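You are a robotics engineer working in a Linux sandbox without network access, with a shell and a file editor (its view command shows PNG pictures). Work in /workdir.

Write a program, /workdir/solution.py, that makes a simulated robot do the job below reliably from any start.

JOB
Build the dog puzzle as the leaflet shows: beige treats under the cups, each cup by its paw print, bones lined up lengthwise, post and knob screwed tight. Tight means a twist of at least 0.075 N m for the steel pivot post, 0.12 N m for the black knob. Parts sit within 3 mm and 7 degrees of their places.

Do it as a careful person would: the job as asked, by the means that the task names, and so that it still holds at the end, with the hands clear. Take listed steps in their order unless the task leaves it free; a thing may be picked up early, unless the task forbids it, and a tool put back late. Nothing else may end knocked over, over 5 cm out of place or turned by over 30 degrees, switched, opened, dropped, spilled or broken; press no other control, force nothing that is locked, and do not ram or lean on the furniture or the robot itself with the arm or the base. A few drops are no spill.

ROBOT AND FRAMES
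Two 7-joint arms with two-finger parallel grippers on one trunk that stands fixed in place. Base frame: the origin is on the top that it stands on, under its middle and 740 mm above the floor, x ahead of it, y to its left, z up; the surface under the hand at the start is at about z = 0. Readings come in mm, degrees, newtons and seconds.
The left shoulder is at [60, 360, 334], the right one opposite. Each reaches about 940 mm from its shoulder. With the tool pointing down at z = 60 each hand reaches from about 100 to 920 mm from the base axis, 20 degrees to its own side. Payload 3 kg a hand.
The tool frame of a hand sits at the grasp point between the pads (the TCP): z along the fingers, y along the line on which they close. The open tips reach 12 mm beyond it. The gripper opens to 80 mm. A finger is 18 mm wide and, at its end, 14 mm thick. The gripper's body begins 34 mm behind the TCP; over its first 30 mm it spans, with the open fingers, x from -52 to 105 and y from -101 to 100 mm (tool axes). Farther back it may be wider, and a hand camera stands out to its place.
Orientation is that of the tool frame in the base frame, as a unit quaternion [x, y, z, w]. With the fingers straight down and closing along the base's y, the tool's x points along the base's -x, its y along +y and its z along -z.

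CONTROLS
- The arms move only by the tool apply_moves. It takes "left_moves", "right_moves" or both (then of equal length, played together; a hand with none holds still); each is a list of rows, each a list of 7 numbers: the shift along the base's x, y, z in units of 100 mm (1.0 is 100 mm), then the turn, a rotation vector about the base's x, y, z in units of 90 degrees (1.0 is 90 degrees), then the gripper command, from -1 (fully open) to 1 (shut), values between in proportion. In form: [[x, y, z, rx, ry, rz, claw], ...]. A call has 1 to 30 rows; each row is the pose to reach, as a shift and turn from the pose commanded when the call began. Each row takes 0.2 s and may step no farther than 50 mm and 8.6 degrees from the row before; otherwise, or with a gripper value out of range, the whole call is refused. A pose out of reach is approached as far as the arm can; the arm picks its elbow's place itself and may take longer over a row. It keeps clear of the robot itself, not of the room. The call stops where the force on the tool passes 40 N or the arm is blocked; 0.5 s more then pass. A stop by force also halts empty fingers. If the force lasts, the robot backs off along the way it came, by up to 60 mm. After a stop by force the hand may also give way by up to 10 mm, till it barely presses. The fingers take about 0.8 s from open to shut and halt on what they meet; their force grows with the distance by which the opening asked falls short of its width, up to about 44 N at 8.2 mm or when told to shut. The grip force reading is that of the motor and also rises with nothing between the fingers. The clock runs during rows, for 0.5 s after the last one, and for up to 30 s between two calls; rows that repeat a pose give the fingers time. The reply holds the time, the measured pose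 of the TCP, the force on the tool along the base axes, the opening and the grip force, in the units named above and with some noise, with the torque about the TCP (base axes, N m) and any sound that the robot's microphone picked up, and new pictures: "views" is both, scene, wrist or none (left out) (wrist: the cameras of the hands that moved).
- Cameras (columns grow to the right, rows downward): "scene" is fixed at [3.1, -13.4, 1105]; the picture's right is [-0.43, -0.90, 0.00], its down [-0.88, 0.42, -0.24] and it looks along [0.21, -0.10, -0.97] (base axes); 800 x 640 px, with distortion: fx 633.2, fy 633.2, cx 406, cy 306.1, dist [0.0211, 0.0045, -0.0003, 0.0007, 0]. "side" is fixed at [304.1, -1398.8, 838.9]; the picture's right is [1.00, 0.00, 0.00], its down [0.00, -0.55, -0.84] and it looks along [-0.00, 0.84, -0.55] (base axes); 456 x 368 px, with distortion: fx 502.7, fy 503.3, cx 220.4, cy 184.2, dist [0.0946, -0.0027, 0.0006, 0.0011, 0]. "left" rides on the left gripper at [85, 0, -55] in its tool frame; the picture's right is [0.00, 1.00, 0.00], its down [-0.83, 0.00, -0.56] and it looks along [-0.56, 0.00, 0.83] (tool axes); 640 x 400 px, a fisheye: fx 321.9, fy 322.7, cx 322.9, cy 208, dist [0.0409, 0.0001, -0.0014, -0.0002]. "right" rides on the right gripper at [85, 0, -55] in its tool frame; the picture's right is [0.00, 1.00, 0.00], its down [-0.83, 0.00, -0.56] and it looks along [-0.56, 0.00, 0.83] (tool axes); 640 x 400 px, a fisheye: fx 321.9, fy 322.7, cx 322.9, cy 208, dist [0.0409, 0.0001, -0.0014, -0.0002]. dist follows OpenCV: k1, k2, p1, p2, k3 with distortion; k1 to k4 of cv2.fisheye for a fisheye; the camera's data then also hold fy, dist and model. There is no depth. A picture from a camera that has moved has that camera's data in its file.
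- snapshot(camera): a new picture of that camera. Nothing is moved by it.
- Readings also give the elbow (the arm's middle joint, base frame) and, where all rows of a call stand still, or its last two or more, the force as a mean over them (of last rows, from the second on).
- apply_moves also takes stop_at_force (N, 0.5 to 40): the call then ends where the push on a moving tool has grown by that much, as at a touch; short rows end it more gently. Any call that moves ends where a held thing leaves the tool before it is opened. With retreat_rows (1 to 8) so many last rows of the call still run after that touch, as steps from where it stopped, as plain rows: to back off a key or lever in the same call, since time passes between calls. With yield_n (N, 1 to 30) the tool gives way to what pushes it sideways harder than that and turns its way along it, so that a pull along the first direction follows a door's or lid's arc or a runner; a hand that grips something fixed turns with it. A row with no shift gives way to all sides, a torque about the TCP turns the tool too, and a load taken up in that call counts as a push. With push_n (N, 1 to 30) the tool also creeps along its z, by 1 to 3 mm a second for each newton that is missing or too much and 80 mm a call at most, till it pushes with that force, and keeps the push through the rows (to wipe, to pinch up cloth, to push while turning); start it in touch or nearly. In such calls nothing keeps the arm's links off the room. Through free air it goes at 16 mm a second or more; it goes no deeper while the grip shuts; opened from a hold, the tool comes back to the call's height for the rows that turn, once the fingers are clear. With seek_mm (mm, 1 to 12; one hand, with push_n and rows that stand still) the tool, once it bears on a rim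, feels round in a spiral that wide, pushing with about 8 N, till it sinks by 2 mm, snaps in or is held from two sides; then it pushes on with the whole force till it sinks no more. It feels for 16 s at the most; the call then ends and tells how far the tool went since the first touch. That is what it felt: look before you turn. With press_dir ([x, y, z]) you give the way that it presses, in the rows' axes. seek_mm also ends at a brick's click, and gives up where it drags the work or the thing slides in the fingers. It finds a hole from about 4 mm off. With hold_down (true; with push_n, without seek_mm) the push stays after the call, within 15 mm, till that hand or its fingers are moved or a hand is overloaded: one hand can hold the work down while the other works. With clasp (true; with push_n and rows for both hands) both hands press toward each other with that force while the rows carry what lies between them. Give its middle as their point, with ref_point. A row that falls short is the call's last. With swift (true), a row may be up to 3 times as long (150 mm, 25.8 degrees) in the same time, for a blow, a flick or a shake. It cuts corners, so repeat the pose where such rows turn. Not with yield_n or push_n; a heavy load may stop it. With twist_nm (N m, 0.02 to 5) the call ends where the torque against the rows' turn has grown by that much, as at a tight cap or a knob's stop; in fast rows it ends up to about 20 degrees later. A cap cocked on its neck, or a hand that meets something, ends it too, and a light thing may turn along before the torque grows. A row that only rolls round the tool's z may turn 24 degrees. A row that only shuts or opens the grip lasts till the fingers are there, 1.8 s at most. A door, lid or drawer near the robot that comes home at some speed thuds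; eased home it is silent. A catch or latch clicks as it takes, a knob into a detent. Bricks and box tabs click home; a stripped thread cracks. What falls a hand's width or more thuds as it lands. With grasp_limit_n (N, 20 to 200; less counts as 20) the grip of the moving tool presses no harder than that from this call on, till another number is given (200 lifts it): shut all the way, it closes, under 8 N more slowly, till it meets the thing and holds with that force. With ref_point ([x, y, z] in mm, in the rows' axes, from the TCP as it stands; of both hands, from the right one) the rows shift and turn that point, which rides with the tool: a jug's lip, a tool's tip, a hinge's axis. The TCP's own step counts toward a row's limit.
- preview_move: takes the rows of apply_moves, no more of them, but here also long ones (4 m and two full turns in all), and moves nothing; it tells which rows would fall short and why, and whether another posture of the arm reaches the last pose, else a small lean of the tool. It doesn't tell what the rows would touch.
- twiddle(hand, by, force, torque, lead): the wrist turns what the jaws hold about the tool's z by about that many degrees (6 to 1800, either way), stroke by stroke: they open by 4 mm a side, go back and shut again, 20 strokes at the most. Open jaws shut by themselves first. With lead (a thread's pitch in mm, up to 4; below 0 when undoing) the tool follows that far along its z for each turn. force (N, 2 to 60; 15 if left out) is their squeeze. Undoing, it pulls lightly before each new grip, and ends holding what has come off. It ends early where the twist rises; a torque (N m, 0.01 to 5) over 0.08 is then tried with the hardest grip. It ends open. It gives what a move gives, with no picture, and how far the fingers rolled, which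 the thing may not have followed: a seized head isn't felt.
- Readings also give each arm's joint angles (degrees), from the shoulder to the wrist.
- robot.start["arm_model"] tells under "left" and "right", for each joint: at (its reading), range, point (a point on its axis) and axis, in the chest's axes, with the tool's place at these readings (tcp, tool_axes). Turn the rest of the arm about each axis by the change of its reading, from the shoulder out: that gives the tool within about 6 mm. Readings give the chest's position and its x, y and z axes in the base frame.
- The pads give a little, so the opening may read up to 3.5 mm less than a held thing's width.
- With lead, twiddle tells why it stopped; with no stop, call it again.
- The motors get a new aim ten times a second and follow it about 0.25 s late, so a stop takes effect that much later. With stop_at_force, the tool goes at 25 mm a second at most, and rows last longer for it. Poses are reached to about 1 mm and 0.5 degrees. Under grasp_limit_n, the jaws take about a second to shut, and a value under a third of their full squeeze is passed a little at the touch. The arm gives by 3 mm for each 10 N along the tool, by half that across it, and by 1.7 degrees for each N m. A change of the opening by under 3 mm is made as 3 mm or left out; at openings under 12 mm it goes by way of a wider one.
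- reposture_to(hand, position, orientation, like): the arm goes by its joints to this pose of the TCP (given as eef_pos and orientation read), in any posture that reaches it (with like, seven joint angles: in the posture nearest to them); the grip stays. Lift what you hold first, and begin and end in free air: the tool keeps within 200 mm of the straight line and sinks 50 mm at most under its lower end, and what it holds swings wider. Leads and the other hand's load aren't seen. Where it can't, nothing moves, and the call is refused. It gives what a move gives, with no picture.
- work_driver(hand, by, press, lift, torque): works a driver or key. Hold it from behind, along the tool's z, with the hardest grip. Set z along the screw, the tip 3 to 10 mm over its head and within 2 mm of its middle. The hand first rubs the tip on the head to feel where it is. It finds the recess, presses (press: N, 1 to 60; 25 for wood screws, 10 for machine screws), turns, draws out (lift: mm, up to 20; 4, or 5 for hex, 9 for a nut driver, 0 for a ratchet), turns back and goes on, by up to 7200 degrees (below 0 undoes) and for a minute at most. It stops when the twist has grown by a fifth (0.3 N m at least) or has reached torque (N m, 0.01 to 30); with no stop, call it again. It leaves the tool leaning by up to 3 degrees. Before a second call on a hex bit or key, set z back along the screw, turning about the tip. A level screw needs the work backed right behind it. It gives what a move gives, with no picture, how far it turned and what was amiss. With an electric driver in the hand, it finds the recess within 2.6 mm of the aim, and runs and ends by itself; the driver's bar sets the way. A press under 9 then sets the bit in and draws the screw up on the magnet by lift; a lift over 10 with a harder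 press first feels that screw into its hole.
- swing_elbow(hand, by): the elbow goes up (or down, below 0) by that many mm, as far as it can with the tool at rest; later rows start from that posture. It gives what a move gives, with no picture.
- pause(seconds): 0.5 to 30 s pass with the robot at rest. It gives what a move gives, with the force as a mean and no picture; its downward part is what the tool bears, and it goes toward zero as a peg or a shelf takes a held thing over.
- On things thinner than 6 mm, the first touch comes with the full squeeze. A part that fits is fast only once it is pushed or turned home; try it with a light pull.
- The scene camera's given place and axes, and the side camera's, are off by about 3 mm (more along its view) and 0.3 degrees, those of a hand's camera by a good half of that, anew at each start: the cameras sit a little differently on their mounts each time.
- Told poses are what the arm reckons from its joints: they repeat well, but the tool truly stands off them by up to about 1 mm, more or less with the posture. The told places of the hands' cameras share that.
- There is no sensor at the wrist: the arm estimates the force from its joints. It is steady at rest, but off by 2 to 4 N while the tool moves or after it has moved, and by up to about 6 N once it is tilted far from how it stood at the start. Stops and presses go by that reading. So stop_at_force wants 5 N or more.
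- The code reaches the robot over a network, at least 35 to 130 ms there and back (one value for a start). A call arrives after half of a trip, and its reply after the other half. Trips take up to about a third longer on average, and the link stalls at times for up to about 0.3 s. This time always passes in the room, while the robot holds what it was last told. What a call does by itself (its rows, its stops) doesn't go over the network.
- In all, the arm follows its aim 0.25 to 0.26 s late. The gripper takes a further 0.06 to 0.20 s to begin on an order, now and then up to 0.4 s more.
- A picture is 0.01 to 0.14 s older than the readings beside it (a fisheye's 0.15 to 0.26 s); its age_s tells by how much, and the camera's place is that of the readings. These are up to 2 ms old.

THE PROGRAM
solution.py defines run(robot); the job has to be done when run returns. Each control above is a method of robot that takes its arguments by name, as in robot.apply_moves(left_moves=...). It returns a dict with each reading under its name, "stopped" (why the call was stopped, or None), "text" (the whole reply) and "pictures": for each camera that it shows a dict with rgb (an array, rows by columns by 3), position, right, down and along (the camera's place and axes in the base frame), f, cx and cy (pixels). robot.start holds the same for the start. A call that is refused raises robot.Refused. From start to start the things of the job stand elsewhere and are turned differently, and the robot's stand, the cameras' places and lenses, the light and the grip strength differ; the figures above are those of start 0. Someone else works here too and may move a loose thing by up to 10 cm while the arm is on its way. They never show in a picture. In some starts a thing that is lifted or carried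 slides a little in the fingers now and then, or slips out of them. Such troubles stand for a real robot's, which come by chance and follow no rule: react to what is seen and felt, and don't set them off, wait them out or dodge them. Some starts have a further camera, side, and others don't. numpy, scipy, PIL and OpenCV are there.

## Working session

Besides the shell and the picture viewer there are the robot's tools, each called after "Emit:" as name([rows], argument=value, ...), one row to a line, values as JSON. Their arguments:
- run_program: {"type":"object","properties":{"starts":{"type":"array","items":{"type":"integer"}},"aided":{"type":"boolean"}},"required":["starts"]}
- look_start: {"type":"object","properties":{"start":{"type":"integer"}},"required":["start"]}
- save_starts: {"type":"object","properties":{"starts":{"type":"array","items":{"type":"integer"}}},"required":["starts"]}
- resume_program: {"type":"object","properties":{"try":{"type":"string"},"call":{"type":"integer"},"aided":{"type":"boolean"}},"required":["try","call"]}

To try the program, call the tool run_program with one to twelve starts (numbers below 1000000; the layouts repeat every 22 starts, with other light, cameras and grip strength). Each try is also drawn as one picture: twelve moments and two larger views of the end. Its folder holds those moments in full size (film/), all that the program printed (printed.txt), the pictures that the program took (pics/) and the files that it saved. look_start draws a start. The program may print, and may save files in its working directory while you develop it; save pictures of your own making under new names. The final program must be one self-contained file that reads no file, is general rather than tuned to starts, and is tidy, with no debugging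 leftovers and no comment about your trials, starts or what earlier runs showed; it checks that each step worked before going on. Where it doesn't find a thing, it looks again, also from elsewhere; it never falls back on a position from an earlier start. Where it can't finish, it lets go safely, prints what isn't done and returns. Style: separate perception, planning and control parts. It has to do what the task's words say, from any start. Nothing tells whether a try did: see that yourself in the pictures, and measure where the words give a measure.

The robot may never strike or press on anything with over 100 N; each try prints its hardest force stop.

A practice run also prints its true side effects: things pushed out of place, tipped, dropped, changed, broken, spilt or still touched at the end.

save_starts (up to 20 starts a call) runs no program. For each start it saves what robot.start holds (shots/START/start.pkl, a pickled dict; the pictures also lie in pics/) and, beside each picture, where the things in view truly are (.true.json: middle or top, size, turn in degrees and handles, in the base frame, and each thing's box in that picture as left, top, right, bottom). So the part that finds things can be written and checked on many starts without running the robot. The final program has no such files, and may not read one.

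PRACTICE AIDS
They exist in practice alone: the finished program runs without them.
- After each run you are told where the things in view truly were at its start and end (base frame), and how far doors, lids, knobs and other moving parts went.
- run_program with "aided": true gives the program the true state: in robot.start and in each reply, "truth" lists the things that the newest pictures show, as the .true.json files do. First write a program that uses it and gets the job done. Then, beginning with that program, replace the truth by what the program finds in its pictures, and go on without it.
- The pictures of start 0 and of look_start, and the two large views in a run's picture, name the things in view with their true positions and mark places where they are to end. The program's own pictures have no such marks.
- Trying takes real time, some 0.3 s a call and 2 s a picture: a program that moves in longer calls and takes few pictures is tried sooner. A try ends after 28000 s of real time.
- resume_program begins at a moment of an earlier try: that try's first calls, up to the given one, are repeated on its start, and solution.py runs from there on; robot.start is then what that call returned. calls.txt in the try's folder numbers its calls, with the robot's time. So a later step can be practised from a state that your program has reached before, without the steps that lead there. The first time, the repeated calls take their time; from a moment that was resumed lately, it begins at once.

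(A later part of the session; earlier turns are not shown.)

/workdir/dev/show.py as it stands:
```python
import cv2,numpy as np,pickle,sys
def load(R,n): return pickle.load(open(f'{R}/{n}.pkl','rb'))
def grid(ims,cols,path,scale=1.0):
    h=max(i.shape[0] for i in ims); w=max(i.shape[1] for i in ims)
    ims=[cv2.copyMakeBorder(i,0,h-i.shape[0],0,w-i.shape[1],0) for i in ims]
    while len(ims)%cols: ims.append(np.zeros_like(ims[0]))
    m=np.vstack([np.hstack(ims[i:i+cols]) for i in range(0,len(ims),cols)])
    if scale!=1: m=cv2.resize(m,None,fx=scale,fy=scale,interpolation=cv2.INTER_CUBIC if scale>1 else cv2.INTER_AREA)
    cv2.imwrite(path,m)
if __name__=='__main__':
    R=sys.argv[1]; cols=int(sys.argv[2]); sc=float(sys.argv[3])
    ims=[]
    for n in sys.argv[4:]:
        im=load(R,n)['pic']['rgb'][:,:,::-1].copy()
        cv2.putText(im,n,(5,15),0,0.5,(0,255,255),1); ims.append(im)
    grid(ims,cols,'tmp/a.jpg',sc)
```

```bash
cd /workdir && ls runs | tail -40 && cat dev/replay.py && cat dev/sum.py && df -h . | tail -1
```

```text
030_start117
030_start121
030_start123
030_start124
030_start125
030_start126
030_start127
030_start128
030_start130
030_start131
031_start124
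031_start131
031_start133
031_start136
031_start138
031_start139
031_start141
031_start143
031_start146
031_start150
031_start152
031_start153
032_start133
033_start131
034_start138
035_start10
036_start10
037_start50
038_start177
038_start180
038_start182
038_start183
038_start185
038_start187
038_start188
038_start190
038_start192
038_start195
038_start196
038_start197
"""Offline access to a try: rec(R)[n] = (name, kwargs, reply) of call n; view(R,n,side) builds a View."""
import sys,glob,pickle,os,re; sys.path.insert(0,'/workdir/dev'); sys.path.insert(0,'/workdir')
import numpy as np, cv2
src=open('/workdir/tmp/core.py').read()
def note(*a): print(*[np.round(v,2) if isinstance(v,(np.ndarray,float)) else v for v in a])
exec(src)
from show import grid
np.set_printoptions(precision=2,suppress=True,linewidth=190)
class Try:
    def __init__(s,R):
        s.R=glob.glob(f'/workdir/runs/{R}*')[0]; s.rec=pickle.load(open(s.R+'/rec.pkl','rb')); s.log=open(s.R+'/log.txt').read().split('\n')
        s.files={}; cnt={}
        fs={c:sorted(glob.glob(f'{s.R}/pics/*_{c}.png'),key=lambda f:int(os.path.basename(f).split('_')[0])) for c in('left','right','scene','side')}
        for n,(name,kw,rep) in enumerate(s.rec):
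            if isinstance(rep,dict):
                for c in rep.get('pictures',{}):
                    k=cnt.get(c,0); cnt[c]=k+1
                    if k<len(fs[c]): s.files[n,c]=fs[c][k]
        s.mount={}; s.cast={}
        for l in s.log:
            m=re.search(r'calib (\w+) \[([^\]]*)\]',l)
            if m: s.mount[m[1]]=np.array(m[2].split(),float)
    def reply(s,n):
        rep=dict(s.rec[n][2]); rep['pictures']={c:dict(p,rgb=cv2.imread(s.files[n,c])[:,:,::-1].copy()) for c,p in rep.get('pictures',{}).items()}
        return rep
    def robot(s):
        class Rb: start=s.rec[0][2]; Refused=KeyError
        return Rb
    def body(s,n):
        b=Body(s.robot()); b.readings=s.reply(n)
        for a in b.arms: a.aim=a.pose; a.mount=s.mount.get(a.side,NO_MOUNT_ERROR)
        return b
    def arm(s,n,side=None):
        b=s.body(n); side=side or [c for c in b.readings['pictures'] if c in('left','right')][0]
        a=b.arms[side=='right']
        if side not in s.cast and s.rec[1][0]=='skipped': s.cast[side]=pickle.load(open(s.R+'/check.pkl','rb'))[0]['arms'][side=='right']['cast']
        if side not in s.cast:
            k=min(k for k,c in s.files if c==side and k>0); a0=s.body(k).arms[side=='right']; s.cast[side]=a0.last_view().cast
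        a.cast=s.cast[side]; return a
    def view(s,n,side=None):
        a=s.arm(n,side); v=a.last_view(); v.rgb=a.body.readings['pictures'][a.side]['rgb']; return v
    def truth(s,n,name=''):
        return [t for t in s.rec[n][2].get('truth',[]) if name in t['name']]
    def calls(s,pat): return [int(l.split()[0][1:]) for l in s.log if re.search(pat,l) and l.startswith('#')]
def crop(v,pts,size=400,m=12,marks=None,mask=False):
    uv=v.project(pts); uv=np.clip(uv,0,(639,399))
    lo=np.maximum(uv.min(0).astype(int)-m,0); hi=uv.max(0).astype(int)+m
    S=size/max(hi-lo); rgb=v.rgb.astype(np.float32)
    if mask: rgb=rgb*(0.6+0.4*(v.clear==FAR)[...,None])
    im=cv2.resize(rgb[lo[1]:hi[1],lo[0]:hi[0],::-1],None,fx=S,fy=S,interpolation=cv2.INTER_CUBIC)
    im=np.clip(im*min(3,235/np.percentile(im,99.5)),0,255).astype(np.uint8)
    for k,mk in enumerate(marks or []):
        for p in (v.project(mk)-lo+.5)*S-.5: cv2.circle(im,(int(round(p[0])),int(round(p[1]))),1,[(255,0,255),(0,255,0),(255,255,0)][k],-1)
    return im
def edges_of(v,shape,pose): return carry(pose,v.visible_edges(shape,pose)[0][:,:3])
def full(v,mask=True): return (v.rgb[:,:,::-1]*((0.55+0.45*(v.clear==FAR)[...,None]) if mask else 1)).astype(np.uint8)
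"""Short summary of tries: odd lines of the log only."""
import sys,glob,re,os
for R in sys.argv[1:]:
  for d in sorted(glob.glob(f'/workdir/runs/{R}*')):
    if not os.path.exists(d+'/log.txt'): print('==',d,'no log'); continue
    L=open(d+'/log.txt').read().split('\n'); print('==',os.path.basename(d)); step=''; out=[]
    for l in L:
        w=l.split(); num=lambda t:[float(x) for x in re.findall(r'-?\d+\.\d+',t)]
        if len(w)<3 or not l.startswith('#'): continue
        k=w[2]; v=num(l); odd=False
        if k=='STEP': step=l.split('STEP')[1]; continue
        if k=='calib': odd=len(v)>6 and v[6]<.9
        elif k=='plan': odd=v[3]>40 or 'direct' not in l; l=re.sub(r'Grip\(width=[^,]*, ','(',l).replace('offset','o').replace('pitch','p').replace('side','s').replace('skew','k')
        elif k=='seen': odd=v[3]<.4 or v[4]>5 or 'True' in l
        elif k=='bottom': odd=v[3]<.55
        elif k=='held': odd=max(map(abs,v[:3]))>2.2 or max(map(abs,v[3:6]))>2 or v[6]<.35
        elif k=='base': odd=max(map(abs,v[:3]))>2.4 or abs(v[3])>1.2 or v[4]<.7
        elif k=='lower': odd=abs(v[0])>2.5
        elif k=='rest': odd=max(map(abs,v[:2]))>2.8 or abs(v[2])>3.9 or abs(v[3])>2 or v[4]<.42
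        elif k=='post': odd=v[3]>2.5 or v[-1]<.55
        elif k=='grip': odd=False
        elif k=='twiddle': odd=w[3]=='True' and not (v[0]<15 or 325<v[0]<365 or 650<v[0]<700); l=' '.join(w[:5])+' '+str(v[1:4])
        elif k in('no','SWING','END','REFUSED'): odd=False
        else: odd=True
        if odd: out.append(f'{step[:12]:12}|'+l[:130])
    print('\n'.join(out[:int(os.environ.get('N',30))]+(['...']+out[-2:] if len(out)>int(os.environ.get('N',30)) else [])))
/dev/vda        252G  2.4G   79G   3% /
```

```bash
cd /workdir && cat src/a_parts.py
```

```text
"""Build the dog puzzle of the leaflet with a two-armed robot.

The file has five parts: geometry and the catalogue of parts, perception,
planning, control, and the job itself.  Lengths are in mm, angles in degrees,
and a pose is a 4 x 4 matrix in the robot's base frame.
"""
import contextlib
import copy
import itertools
import re
from dataclasses import dataclass, replace

import cv2
import numpy as np
from scipy.spatial.transform import Rotation

# =============================================================================
# Geometry and the catalogue of parts
# =============================================================================

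UP = np.array([0.0, 0.0, 1.0])


def frame(place=(0, 0, 0), turn=(0, 0, 0)):
    """The pose with this origin and this rotation vector."""
    pose = np.eye(4)
    pose[:3, :3] = Rotation.from_rotvec(np.asarray(turn, float), degrees=True).as_matrix()
    pose[:3, 3] = place
    return pose


def upright(place, yaw=0.0):
    return frame(place, (0, 0, yaw))


def shifted(pose, by):
    """The pose moved along the base's axes."""
    return frame(by) @ pose


def carry(pose, points):
    """Points given in the axes of a pose, in the axes that the pose is given in."""
    return np.asarray(points, float) @ pose[:3, :3].T + pose[:3, 3]


def raised(pose, by):
    return shifted(pose, by * UP)


def inverse(pose):
    return np.linalg.inv(pose)


def origin(pose):
    return pose[..., :3, 3]


def yaw_of(pose):
    return np.degrees(np.arctan2(pose[1, 0], pose[0, 0]))


def tilt_of(pose):
    return np.degrees(np.arccos(np.clip(pose[2, 2], -1, 1)))


def motion(pose, other):
    """The shift and the rotation vector, in the base's axes, that lead from one pose to the other."""
    return origin(other) - origin(pose), Rotation.from_matrix(other[:3, :3] @ pose[:3, :3].T).as_rotvec(degrees=True)


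def between(pose, other, share):
    shift, turn = motion(pose, other)
    return frame(origin(pose) + share * shift, share * turn) @ frame(-origin(pose)) @ pose


def stepped(start, poses, step, turn):
    """The way from the start through the poses, in steps of at most this many mm and degrees."""
    way = []
    for pose in poses:
        shift, twist = motion(start, pose)
        count = int(np.ceil(max(length(shift) / step, length(twist) / turn, 0.1)))
        way += [between(start, pose, (k + 1) / count) for k in range(count)]
        start = pose
    return way


def wrapped(angle, period=360.0):
    return (angle + period / 2) % period - period / 2


def length(vectors):
    return np.linalg.norm(vectors, axis=-1)


def unit(vectors):
    return vectors / (length(vectors)[..., None] + 1e-12)


def apart(pose, other):
    """The level distance between two poses."""
    return length(origin(pose)[..., :2] - origin(other)[..., :2])


def lattice(*axes):
    """All combinations of the values on these axes, one to a row."""
    return np.stack(np.meshgrid(*axes, indexing="ij"), -1).reshape(-1, len(axes)).astype(float)


def oval(middle, half_x, half_y, count):
    angle = np.linspace(0, 2 * np.pi, count, endpoint=False)
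    return np.add(middle, np.stack([half_x * np.cos(angle), half_y * np.sin(angle)], 1))


def circle(radius, count=32, middle=(0, 0)):
    return oval(middle, radius, radius, count)


def evened(loop, spacing):
    """A closed outline, evenly sampled."""
    loop = np.vstack([loop, loop[:1]])
    run = np.r_[0, np.cumsum(length(np.diff(loop, axis=0)))]
    at = np.linspace(0, run[-1], int(run[-1] / spacing), endpoint=False)
    return np.stack([np.interp(at, run, loop[:, 0]), np.interp(at, run, loop[:, 1])], 1)


def mirrored(quarter):
    """The closed outline of which this is the quarter from +x round to +y."""
    half = np.vstack([quarter, np.multiply(quarter, (-1, 1))[::-1]])
    return np.vstack([half, -half])


def lifted(loop, z):
    return np.c_[loop, np.full(len(loop), float(z))]


def traced(loop, z):
    """The points of a level loop, with its direction at each of them."""
    return np.c_[lifted(loop, z), lifted(unit(np.roll(loop, -1, 0) - np.roll(loop, 1, 0)), 0)]


def placed_lines(pose, lines):
    return np.c_[carry(pose, lines[:, :3]), lines[:, 3:] @ pose[:3, :3].T]


class Shape:
    """A solid that stands on its origin.  It knows its outline from above and its visible edges."""

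    def __init__(self, outline, height, holes, period):
        self.outline, self.height, self.period = outline, height, period
        self.radius = length(outline).max()
        self.box = np.array([(*outline.min(0), 0), (*outline.max(0), height)])
        step = max(3.0, self.radius / 9)
        axis = np.arange(-np.ceil(self.radius / step), np.ceil(self.radius / step) + 1) * step
        cells = lattice(axis, axis)
        depth = self.depth(cells)
        for middle, radius in holes:
            depth = np.minimum(depth, length(cells - middle) - radius)
        outward = traced(outline, 0)[:, [4, 3]] * (1, -1)
        self.face = cells[depth > 1]
        self.halo = np.vstack([outline + gap * outward for gap in (4, 7)])[::1 + len(outline) // 50]

    def depth(self, points):
        """How far inside the outline these points lie; below 0 outside."""
        loop = self.outline.astype(np.float32)
        return np.array([cv2.pointPolygonTest(loop, (float(x), float(y)), True) for x, y in points[:, :2]])


class Turned(Shape):
    """A solid of revolution: (radius, z) from its foot up, the bore in its top and the socket in its foot."""

    def __init__(self, profile, bore=0.0, socket=0.0):
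        self.profile = np.array(profile, float)
        radii, heights = self.profile.T
        super().__init__(circle(radii.max()), heights[-1], [((0, 0), bore)] if bore else [], 0)
        self.bore, self.socket, self.level = bore, socket, heights[radii == radii.max()].mean()
        self.rims = np.vstack([traced(circle(r, 40), z) for r, z in self.profile]
                              + [traced(circle(r, 24), z) for r, z in ((bore, self.height), (socket, 0)) if r])
        levels = np.union1d(heights, np.arange(0, self.height, 8.0))
        self.skin = np.vstack([lifted(circle(self.radius_at(z), 16), z) for z in levels])
        self.rings = np.array([lifted(circle(r, 24), z) for r, z in self.profile])

    def radius_at(self, z):
        return np.interp(z, self.profile[:, 1], self.profile[:, 0], left=0, right=0)

    def edges(self, eye):
        """Points and directions of the rims and flanks that show from this place."""
        lines = [self.rims]
        bearing, distance = np.arctan2(eye[1], eye[0]), length(eye[:2]) + 1e-6
        for (r0, z0), (r1, z1) in zip(self.profile[:-1], self.profile[1:]):
            graze = (r0 + (r1 - r0) / (z1 - z0) * (eye[2] - z0)) / distance
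            if abs(graze) < 1:
                count = max(2, int((z1 - z0) / 3))
                share = (np.arange(count)[:, None] + 0.5) / count
                for angle in (bearing - np.arccos(graze), bearing + np.arccos(graze)):
                    low, high = (np.array([r * np.cos(angle), r * np.sin(angle), z]) for r, z in ((r0, z0), (r1, z1)))
                    lines.append(np.c_[low + share * (high - low), np.tile(unit(high - low), (count, 1))])
        lines = np.vstack(lines)
        sight = lines[:, None, :3] + unit(eye - lines[:, :3])[:, None] * np.arange(0.5, 50, 0.8)[:, None]
        return lines[~(length(sight[..., :2]) < self.radius_at(sight[..., 2]) - 0.15).any(1)]


class Toppled(Shape):
    """A solid of revolution that has tipped over toward -x, and the x at which the fingers take it."""

    def __init__(self, solid, tilt, held_at):
        tipped = frame(turn=(0, -tilt, 0))
        low, high = (extreme(carry(tipped, solid.skin), 0) for extreme in (np.min, np.max))
        self.solid, self.inner = solid, shifted(tipped, (-(low[0] + high[0]) / 2, 0, -low[2]))
        self.skin, self.rings = carry(self.inner, solid.skin), carry(self.inner, solid.rings)
        self.level, self.handle, self.bore = (high[2] - low[2]) / 2, carry(self.inner, held_at * UP)[0], solid.socket
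        outline = evened(cv2.convexHull(np.float32(self.skin[:, :2]))[:, 0], 3.0)
        super().__init__(outline, high[2] - low[2], [], 360 if tilt < 180 else 0)

    def edges(self, eye):
        return placed_lines(self.inner, self.solid.edges(carry(inverse(self.inner), eye)))


class Slab(Shape):
    """A flat part: a quarter of its outline, its thickness, and the holes and prints on its top."""

    def __init__(self, quarter, height, holes=(), prints=(), period=180):
        super().__init__(evened(mirrored(quarter), max(3.0, np.max(quarter) / 24)), height, holes, period)
        self.level = height
        self.foot = traced(self.outline, 0)
        self.rings = np.array([lifted(self.outline, z) for z in (0, height)])
        loops = [self.outline, *(circle(radius, 32, middle) for middle, radius in holes), *prints]
        self.top = np.vstack([traced(loop, height) for loop in loops])
        cells = lattice(*(np.arange(-size // 10, size // 10 + 1) * 10 for size in self.outline.max(0)))
        self.skin = np.vstack([lifted(self.outline[::2], z) for z in (0, height / 2)]
                              + [lifted(self.outline, height), lifted(cells[self.depth(cells) > 3], height)])

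    def edges(self, eye):
        outward = self.foot[:, [4, 3]] * (1, -1)
        facing = (unit(eye - self.foot[:, :3])[:, :2] * outward).sum(1) > 0.2
        return np.vstack([self.top, self.foot[facing][::3]])


@dataclass(frozen=True)
class Tint:
    """The ranges of a surface's hue, saturation and brightness; the last is counted from the table's."""
    hue: tuple
    saturation: tuple
    light: tuple = (-3, 3)


@dataclass(frozen=True, eq=False)
class Kind:
    """A sort of part: its looks, how many there are, and how it is held."""
    name: str
    shape: Shape
    tint: Tint
    count: int = 1
    grip_width: float = 0.0     # between the pads
    tip_height: float = 0.0     # of the finger tips over the part's foot
    grip_force: float = 200.0
    standing: "Kind" = None     # what a toppled part is when it has been stood up

    def toppled(self, tilt, held_at):
        return replace(self, shape=Toppled(self.shape, tilt, held_at), tip_height=2.0, standing=self)


BOARD_TOP = 30.0
WELLS = lattice((-122, 122), (-42, 42))
PAWS = lattice((-78, 78), (-58, 58))
PAW_PAD = np.array([0, -5.2])
PAW_TOES = ((-10.2, 2.2), (-3.8, 7.5), (3.8, 7.5), (10.2, 2.2))
PAW_PRINTS = ([oval(paw + PAW_PAD, 6.9, 5.7, 16) for paw in PAWS]
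              + [oval(paw + toe, 2.6, 3.6, 8) for paw in PAWS for toe in PAW_TOES])
POCKETS = np.array([(-51.0, 0.0), (51.0, 0.0)])

BOARD_QUARTER = [(162, 0), *(circle(14, 24, (148, 68))[:7]), (0, 82)]
BOARD_HOLES = [((0, 0), 4.0), *((well, 25.5) for well in WELLS)]
BONE_QUARTER = [(72.5, 0), (75, 12), (75.5, 19), (74, 23), (70, 26), (62, 28.5), (52, 29), (20, 17), (0, 17)]
BONE_BORE = ((0, 0), 6.5)
LOBE, LOBE_WIDTH = 57.0, 55.0       # where a bone is widest

BARE_BOARD = Slab(BOARD_QUARTER, BOARD_TOP, BOARD_HOLES)
PRINTED_BOARD = Slab(BOARD_QUARTER, BOARD_TOP, BOARD_HOLES, PAW_PRINTS)
TREAT = Turned([(10.9, 0), (12.4, 1.7), (12.4, 12.3), (10.2, 14.5)])
CUP = Turned([(25, 0), (25, 15.8), (22, 24.2), (11, 31.7), (11, 48), (8, 51.3)])
TREAT_BONE = Slab(BONE_QUARTER, 20, [BONE_BORE, *((pocket, 16.0) for pocket in POCKETS)])

WOOD = Tint((57, 77), (0.15, 0.7), (-0.7, 1.5))
BOARD = Kind("board", BARE_BOARD, WOOD)
BLOCK = Kind("post's block", Slab([(25, 0), (25, 25), (0, 25)], 34.5, period=90), WOOD)
POST = Kind("post", Turned([(4, 0), (4, 11.9), (6, 13.6), (6, 98.2), (4, 99.8), (4, 108.3)]), WOOD, 1, 12, 72)
BEIGE = Kind("beige treat", TREAT, Tint((62, 81), (0.25, 0.8), (-0.45, 1.5)), 4, 25, 4, 20)
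BROWN = Kind("brown treat", TREAT, Tint((34, 57), (0.25, 0.72), (-1.7, -0.1)), 4, 25, 4, 20)
CUPS = (Kind("red cup", CUP, Tint((23, 41), (0.64, 2.5)), 1, 22, 33),
        Kind("yellow cup", CUP, Tint((73, 90), (0.64, 2.5)), 1, 22, 33),
        Kind("green cup", CUP, Tint((120, 160), (0.28, 1.5)), 1, 22, 33),
        Kind("blue cup", CUP, Tint((232, 256), (0.5, 2.0)), 1, 22, 33))
SPACER = Kind("spacer", Turned([(16, 0), (16, 14)], 6.3, 6.3), Tint((0, 360), (0, 0.13), (-0.4, 1.5)), 1, 32, 3)
COLLAR = Kind("collar", Turned([(12, 0), (12, 14)], 6.3, 6.3), Tint((62, 92), (0.33, 1.6), (-2.2, 2)), 1, 24, 3)
KNOB = Kind("knob", Turned([(16.6, 0), (16.6, 21.3), (11.7, 29)], 0, 4.5), Tint((0, 360), (0, 0.19), (-2.5, -0.2)), 1, 33, 4)
ORANGE = Kind("orange bone", TREAT_BONE, Tint((50, 68), (0.42, 1.3), (-0.5, 1.5)), 1, 34, 5)
TEAL = Kind("teal bone", TREAT_BONE, Tint((195, 220), (0.2, 1.3), (-0.7, 1.5)), 1, 34, 8)
WHITE = Kind("white bone", Slab(BONE_QUARTER, 14, [BONE_BORE]), Tint((0, 360), (0, 0.16), (0.3, 2.0)), 1, 34, 3)
LOOSE_KINDS = (ORANGE, TEAL, WHITE, BLOCK, *CUPS, BEIGE, BROWN, SPACER, COLLAR, KNOB)
TOPPLED = {**{cup: [cup.toppled(115, 41)] for cup in CUPS},
           **{kind: [kind.toppled(90, 7)] for kind in (BEIGE, BROWN, SPACER, COLLAR)},
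           KNOB: [KNOB.toppled(tilt, 12) for tilt in (90, 127, 180)]}

POST_IN_BLOCK = 6.2     # the height of its lower end
POST_TOP = 126.5        # when it is screwed in
THREAD_PITCH = 1.25


@dataclass(eq=False)
class Part:
    """One part, where it was last seen, and how convincingly."""
    kind: Kind
    pose: np.ndarray
    score: float = 1.0

    @property
    def skin(self):
        return carry(self.pose, self.kind.shape.skin)
```

```bash
cd /workdir && cat src/c_kin.py src/e_control.py
```

```text
# =============================================================================
# Planning
# =============================================================================


def tool_poses(places, yaws, pitches):
    """Tool poses, in bulk.  At pitch 0 the fingers point down; above 0 the hand leans to its camera's side."""
    places = np.atleast_2d(places)
    angles = np.stack(np.broadcast_arrays(yaws, 180 - np.asarray(pitches), places[:, 0])[:2], 1)
    poses = np.tile(np.eye(4), (len(angles), 1, 1))
    poses[:, :3, :3] = Rotation.from_euler("ZY", angles, degrees=True).as_matrix()
    poses[:, :3, 3] = places
    return poses


def tool_pose(place, yaw=0.0, pitch=0.0):
    return tool_poses(place, yaw, pitch)[0]


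def heading(tools):
    return np.degrees(np.arctan2(-tools[..., 0, 1], tools[..., 1, 1]))


def pitch_of(tool):
    return np.degrees(np.arctan2(-tool[2, 0], -tool[2, 2]))


def tip_drop(pitch):
    """How far the finger tips reach below the TCP."""
    return 12 * np.cos(np.radians(pitch)) + 9 * abs(np.sin(np.radians(pitch)))


def hand_boxes(opening):
    """The hand as boxes in tool axes, each (low, high); y counts to both sides.  The first two are the fingers."""
    half = opening / 2
    return np.array([[(-10, half, -10), (10, half + 14, 12)],
                     [(-11, half, -38), (11, half + 27, -10)],
                     [(-23, -70, -105), (23, 70, -37)],         # the body
                     [(-19, -102, -105), (19, 102, -37)],
                     [(-52, -21, -110), (-20, 21, -49)],        # the box on its back
                     [(65, -22, -90), (105, 22, -43)],          # the camera
                     [(20, -12, -110), (70, 12, -80)],          # its bracket
                     [(-48, -48, -200), (48, 48, -105)]], float)


def corners(box):
    return lattice(*box.T)


def box_gaps(points, boxes):
    """How far points in tool axes lie outside each of these boxes of the hand; below 0 inside."""
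    boxes, points = boxes.astype(np.float32), points.astype(np.float32)
    points[:, 1] = abs(points[:, 1])
    beyond = abs(points[:, None] - boxes.mean(1)) - (boxes[:, 1] - boxes[:, 0]) / 2
    return length(np.maximum(beyond, 0)) + np.minimum(beyond.max(-1), 0)


def stand_balls(shoulders):
    """The camera pole, which leans back, and the arms' bases as balls: their middles and radii."""
    pole = [(-0.2 * max(z - 60, 0), 0, z, 52 if z < 50 else 26) for z in range(10, 900, 30)]
    bracket = [(x, 0, 90, 24) for x in (-45, 20, 45)]
    bases = [(x, y, z, 72 if z < 150 else 60) for x, y, _ in shoulders for z in range(30, 280, 40)]
    balls = np.array(pole + bracket + bases, float)
    return balls[:, :3], balls[:, 3]


OVERHANG = 102.0        # the radius of an arm's base above its foot
POLE_BRACKET = lattice(np.linspace(-70, 71, 9), np.linspace(-26, 26, 4), (75, 90, 105))


def robot_stand(shoulders):
    """Points round the robot's fixed parts, with the margin that the robot itself keeps from its arms' bases."""
    solids = [lifted(circle(52), z) for z in (0, 22, 45)]
    solids += [lifted(circle(28, 16, (-0.2 * (z - 60), 0)), z) for z in range(60, 500, 20)]
    solids.append(POLE_BRACKET)
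    for x, y, _ in shoulders:
        solids += [lifted(circle(np.interp(z, (25, 40, 145, 170), (94, OVERHANG, OVERHANG, 80)), 72, (x, y)), z) for z in range(0, 280, 10)]
        solids.append(lattice(np.arange(-154, -20, 14.5), (-104, 104), (0, 20, 40, 60)) + (x, y, 0))
    return np.vstack(solids)


ELBOW_UP = (0, 10, 0, 120, 0, 50, 0)
CRAMPED = np.array([(0, 31, 35, 120, -17, 50, 0), (0, 52, 70, 120, -35, 50, 0),         # the elbow swung aside
                    (0, 75, 67, 162, -90, 110, 0),                                      # and folded
                    (0, 25, 20, 158, 140, -10, 0), (0, 25, -20, 158, 140, -10, 0)])     # the wrist turned over
BRANCHES = np.vstack([ELBOW_UP, CRAMPED, CRAMPED * (1, 1, -1, 1, -1, 1, 1)])


class Kinematics:
    """One arm's joints, from the robot's own model.  All methods take many postures at once."""

    UPPER_ARM, LOWER_ARM = slice(0, 8), slice(8, 22)     # among the balls

    def __init__(self, start, side):
        model = start["arm_model"][side]
        chest = frame(start["chest position"])
        chest[:3, :3] = np.array(start["chest axes"]).T
        self.at = np.array(model["at"], float)
        self.low, self.high = np.array(model["range"], float).T
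        self.points = carry(chest, model["point"])
        self.axes = unit(np.array(model["axis"]) @ chest[:3, :3].T)
        self.tool = frame(start[side + "_eef_pos"], Rotation.from_quat(start[side + "_orientation"]).as_rotvec(degrees=True))
        self.shoulder = self.points[0]
        self.cross = np.cross(np.eye(3)[None], self.axes[:, None])

    def chain(self, joints):
        """The tool's poses, and the points and axes of the joints."""
        angles = np.radians(joints - self.at)[..., None, None]
        turns = np.eye(3) + np.sin(angles) * self.cross + (1 - np.cos(angles)) * (self.cross @ self.cross)
        turn, shift = np.tile(np.eye(3), (len(joints), 1, 1)), np.zeros((len(joints), 3))
        points, axes = np.zeros((2, len(joints), 7, 3))
        for k in range(7):
            points[:, k], axes[:, k] = turn @ self.points[k] + shift, turn @ self.axes[k]
            turn = turn @ turns[:, k]
            shift = points[:, k] - turn @ self.points[k]
        links = np.tile(np.eye(4), (len(joints), 1, 1))
        links[:, :3, :3], links[:, :3, 3] = turn, shift
        return links @ self.tool, points, axes

    def errors(self, joints, goals):
        """What the tool lacks of its goals (in m and rad), and how the joints act on that."""
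        tools, points, axes = self.chain(joints)
        turn = Rotation.from_matrix(goals[:, :3, :3] @ tools[:, :3, :3].transpose(0, 2, 1)).as_rotvec()
        slopes = np.concatenate([np.cross(axes, origin(tools)[:, None] - points) / 1000, axes], 2)
        return np.c_[(origin(goals) - origin(tools)) / 1000, turn], slopes.transpose(0, 2, 1)

    def solve(self, goals, like=ELBOW_UP):
        """The postures that reach these poses with the elbow and the wrist lying as in the given ones."""
        def bearing(points):
            return np.degrees(np.arctan2(*(points - self.shoulder)[:, 1::-1].T))

        joints = np.zeros((len(goals), 7)) + like
        wrists = origin(goals) - 200 * goals[:, :3, 2]
        joints[:, 0] = wrapped(bearing(wrists) - bearing(self.chain(joints)[1][:, 6])) * self.axes[0, 2]
        tools, _, axes = self.chain(joints)
        joints[:, 6] += wrapped(heading(goals) - heading(tools)) * np.sign(axes[:, 6, 2])
        joints = self.follow(joints, goals, 16, held=[2])
        middle = (self.low[6] + self.high[6]) / 2
        joints[:, 6] = middle + wrapped(joints[:, 6] - middle)
        return joints

    def follow(self, joints, goals, rounds=8, held=()):
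        """The postures that reach the goals from these with the least motion, as the robot's rows do."""
        for _ in range(rounds):
            error, slopes = self.errors(joints, goals)
            slopes[:, :, held] = 0
            back = slopes.transpose(0, 2, 1)
            step = np.degrees(back @ np.linalg.solve(slopes @ back + 1e-5 * np.eye(6), error[..., None]))[..., 0]
            joints = joints + step / np.maximum(abs(step).max(1, keepdims=True) / 25, 1)
        return joints

    def leeway(self, joints, goals):
        """Degrees to the nearest joint limit or singular posture; -inf where the posture misses its goal."""
        low = np.maximum(self.low, [-180, -180, -180, 34, -180, -180, -360])      # the elbow is straight at 27
        room = np.minimum(np.minimum(joints - low, self.high - joints).min(-1), length(joints[..., [1, 5]]) / 1.5)
        return np.where(length(self.errors(joints, goals)[0]) < 2e-3, room, -np.inf)

    def balls(self, joints):
        """The middles of balls that enclose the arm and its hand, for each posture, and the balls' radii."""
        tools, points, axes = self.chain(np.atleast_2d(joints))
        shoulder, upper, elbow, wrist, flange = (points[:, k] for k in (0, 2, 3, 4, 6))
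        across, along, tcp = tools[:, :3, 1], tools[:, :3, 2], origin(tools)
        bulge = -np.sign(self.shoulder[1]) * axes[:, 5]
        forearm = wrist - 380 * axes[:, 4] * np.sign(((wrist - elbow) * axes[:, 4]).sum(1, keepdims=True))
        links = [(shoulder - 75 * axes[:, 1], shoulder + 75 * axes[:, 1], 3, 59),
                 (shoulder + (upper - shoulder) / 4, upper, 5, 62),
                 (elbow - 56 * axes[:, 3], elbow + 56 * axes[:, 3], 3, 60),
                 (forearm, wrist, 6, 62),
                 (0.6 * wrist + 0.4 * forearm + 60 * bulge, wrist + 80 * bulge, 3, 50),
                 (flange - 140 * along, flange - 20 * along, 3, 56),
                 (tcp - 70 * along - 68 * across, tcp - 70 * along + 68 * across, 4, 40),
                 (tcp - 64 * along + 85 * tools[:, :3, 0], tcp - 20 * along, 2, 36)]
        middles = np.concatenate([np.linspace(a, b, count, axis=1) for a, b, count, _ in links], 1)
        return middles, np.concatenate([[radius] * count for _, _, count, radius in links])
# =============================================================================
# Control
# =============================================================================


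class Setback(Exception):
    """A step didn't work; it may be tried again."""


class Declined(Setback):
    """The robot refused a call; nothing has moved."""


class Dropped(Setback):
    """The part left the fingers."""


class Displaced(Setback):
    """The puzzle isn't where it was."""


def slipped(stopped):
    return "left the tool" in (stopped or "")


class Body:
    """The robot as a whole: its last readings, its two arms, and the calls that move them."""

    def __init__(self, robot):
        self.robot, self.readings = robot, robot.start
        self.arms = [Arm(self, side) for side in ("left", "right")]

    def call(self, control, **arguments):
        try:
            self.readings = getattr(self.robot, control)(**arguments)
        except self.robot.Refused as refusal:
            raise Declined(f"{control} was refused: {refusal}") from refusal
        return self.readings

    def play(self, ways, look=False, **guards):
        """Run the arms through these poses, a row to each.  Returns why that was stopped, or None."""
        count = max(map(len, ways.values()))
        ways = {arm: way + way[-1:] * (count - len(way) + 2 * look) for arm, way in ways.items()}
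        while True:
            size = min(arm.rows_in_reach(way) for arm, way in ways.items())
            final = size == len(next(iter(ways.values())))
            moves = {arm.side + "_moves": arm.rows(way[:size]) for arm, way in ways.items()}
            stopped = self.call("apply_moves", **moves, **guards, views="wrist" if look and final else "none")["stopped"]
            short = [arm for arm, way in ways.items() if not arm.arrived(way[size - 1], stopped or "push_n" in guards)]
            if slipped(stopped):
                raise Dropped("the part slipped out of the fingers")
            if short and not stopped and "push_n" not in guards:
                stopped = "the arm fell short"
            if stopped or final:
                return stopped
            ways = {arm: way[size:] for arm, way in ways.items()}

    def view(self, picture, mount=NO_MOUNT_ERROR, cast=None, riding=None):
        """A picture as a view, with the robot itself ruled out."""
        view = View(picture, mount, cast)
        view.cover_balls(*stand_balls([arm.kinematics.shoulder for arm in self.arms]))
        view.cover(POLE_BRACKET)
        for arm in self.arms:
            (middles,), radii = arm.kinematics.balls(arm.joints)
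            links = Kinematics.UPPER_ARM if arm is riding else slice(None)
            view.cover_balls(middles[links], radii[links])
            boxes = hand_boxes(arm.width)
            slices = [np.array([(-23, y, -50), (23, y + 34, -36)]) for y in np.arange(-102, 102, 34)]
            boxes = [*boxes[:2], *(boxes[:2] * (1, -1, 1)), *(slices if arm is riding else boxes[2:])]
            for box in boxes:
                view.cover(carry(arm.pose, corners(box)))
        return view


class Arm:
    """One arm with its hand and its camera."""

    def __init__(self, body, side):
        self.body, self.side = body, side
        self.kinematics = Kinematics(body.readings, side)
        self.parked_posture = self.kinematics.solve(PARKED[side][None])[0]
        self.aim = self.pose
        self.opening = FULL_OPENING
        self.mount, self.cast = NO_MOUNT_ERROR, None

    def reading(self, name):
        return self.body.readings[f"{self.side}_{name}"]

    @property
    def pose(self):
        return frame(self.reading("eef_pos"), Rotation.from_quat(self.reading("orientation")).as_rotvec(degrees=True))

    @property
    def joints(self):
        return np.array(self.reading("joint angles"), float)

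    @property
    def width(self):
        return self.reading("gripper_width")

    @property
    def parked(self):
        return length(origin(self.aim) - origin(PARKED[self.side])) < 30

    def rows(self, way):
        claw = 1 - 2 * self.opening / FULL_OPENING
        return [np.r_[shift / 100, turn / 90, claw].tolist() for shift, turn in (motion(self.aim, pose) for pose in way)]

    def rows_in_reach(self, way):
        """How many of these poses fit into one call."""
        turns = [length(motion(self.aim, pose)[1]) for pose in way[:30]]
        return next((k for k, turn in enumerate(turns) if turn > 165), len(turns))

    def arrived(self, aim, interrupted):
        """Keep track of the commanded pose, which the rows count from, and tell whether the tool got there."""
        there = max(map(length, motion(aim, self.pose))) < 4
        self.aim = between(aim, self.pose, 0.4) if there and not interrupted else self.pose
        return there

    def way(self, poses, step=45.0):
        """The rows for a path, which rests for one row at each sharp corner."""
        way, before = [], self.aim
        for pose, after in zip(poses, [*poses[1:], poses[-1]]):
            way += stepped(before, [pose], step, 8.0)
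            come, go = origin(pose) - origin(before), origin(after) - origin(pose)
            if min(length(come), length(go)) > 3 and unit(come) @ unit(go) < 0.5:
                way.append(pose)
            before = pose
        return way

    def go(self, *poses, step=45.0, look=False):
        """Move through free air; with look, return the view from there."""
        stopped = self.body.play({self: self.way(poses, step)}, look)
        if stopped:
            raise Setback(f"the {self.side} arm was stopped: {stopped}")
        return self.last_view() if look else None

    def feel(self, *poses, step=2.5, force=6.0, look=False):
        """Move slowly and stop at a touch.  Returns whether the tool was held up."""
        return bool(self.body.play({self: self.way(poses, step)}, look, stop_at_force=force))

    def seek(self, reach, force):
        """Press down and feel round for a hole."""
        self.body.play({self: [self.aim] * 3}, push_n=force, seek_mm=reach, press_dir=[0, 0, -1])

    def set_fingers(self, opening, force=None):
        self.opening = opening
        self.body.play({self: [self.aim] * 2}, **({"grasp_limit_n": force} if force else {}))

    def last_view(self):
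        view = self.body.view(self.body.readings["pictures"][self.side], self.mount, self.cast, self)
        self.cast = view.cast = view.find_cast() if self.cast is None else self.cast
        return view

    def look(self):
        self.body.play({self: [self.aim]}, look=True)
        return self.last_view()

    def leeway_at(self, pose):
        """The room left to the joints if the tool went straight to this pose."""
        return self.kinematics.leeway(self.kinematics.follow(self.joints[None], pose[None]), pose[None])[0]

    def can_reach(self, *poses):
        """Whether the robot's own preview finds the way through these poses in reach."""
        return "fall short" not in self.body.robot.preview_move(**{self.side + "_moves": self.rows(poses)})["text"]

    def swing(self, route, goal):
        """Move by the joints through these postures; the last one stands for the goal."""
        legs = [leg for start, end in zip([self.joints, *route], route) for leg in gentle_legs(self.kinematics, start, end)]
        for posture, pose in zip(legs, [*self.kinematics.chain(np.array(legs))[0][:-1], goal]):
            try:
                stopped = self.body.call("reposture_to", hand=self.side, position=origin(pose).tolist(), like=posture.tolist(),
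                                         orientation=Rotation.from_matrix(pose[:3, :3]).as_quat().tolist())["stopped"]
            except Declined:
                self.steer(posture, pose)
                continue
            if not self.arrived(pose, stopped) or stopped:
                raise (Dropped if slipped(stopped) else Setback)(f"the {self.side} arm was stopped: {stopped}")

    def steer(self, posture, goal):
        """Lead the tool by rows along the track of a move of the joints, if the elbow will then go the same way."""
        track = [*self.kinematics.chain(np.linspace(self.joints, posture, 7)[1:-1])[0], goal]
        joints = self.joints[None]
        for tool in track:
            joints = self.kinematics.follow(joints, tool[None])
        note("steer", posture - self.joints, joints[0] - posture)
        if abs(joints - posture).max() > 12 or not self.can_reach(*track):
            raise Declined(f"the {self.side} arm can't take that posture")
        self.go(*track, step=25)
        note("steered", self.joints - posture)

    def twiddle(self, by, torque):
        """Screw what is between the fingers downward.  Returns whether it came tight, and how far the fingers turned."""
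        reply = self.body.call("twiddle", hand=self.side, by=by, force=20, torque=torque, lead=THREAD_PITCH)
        self.aim, self.opening = self.pose, self.width
        return "rose to the torque" in (reply["stopped"] or "") + reply["text"], reply["fingers rolled"]
```

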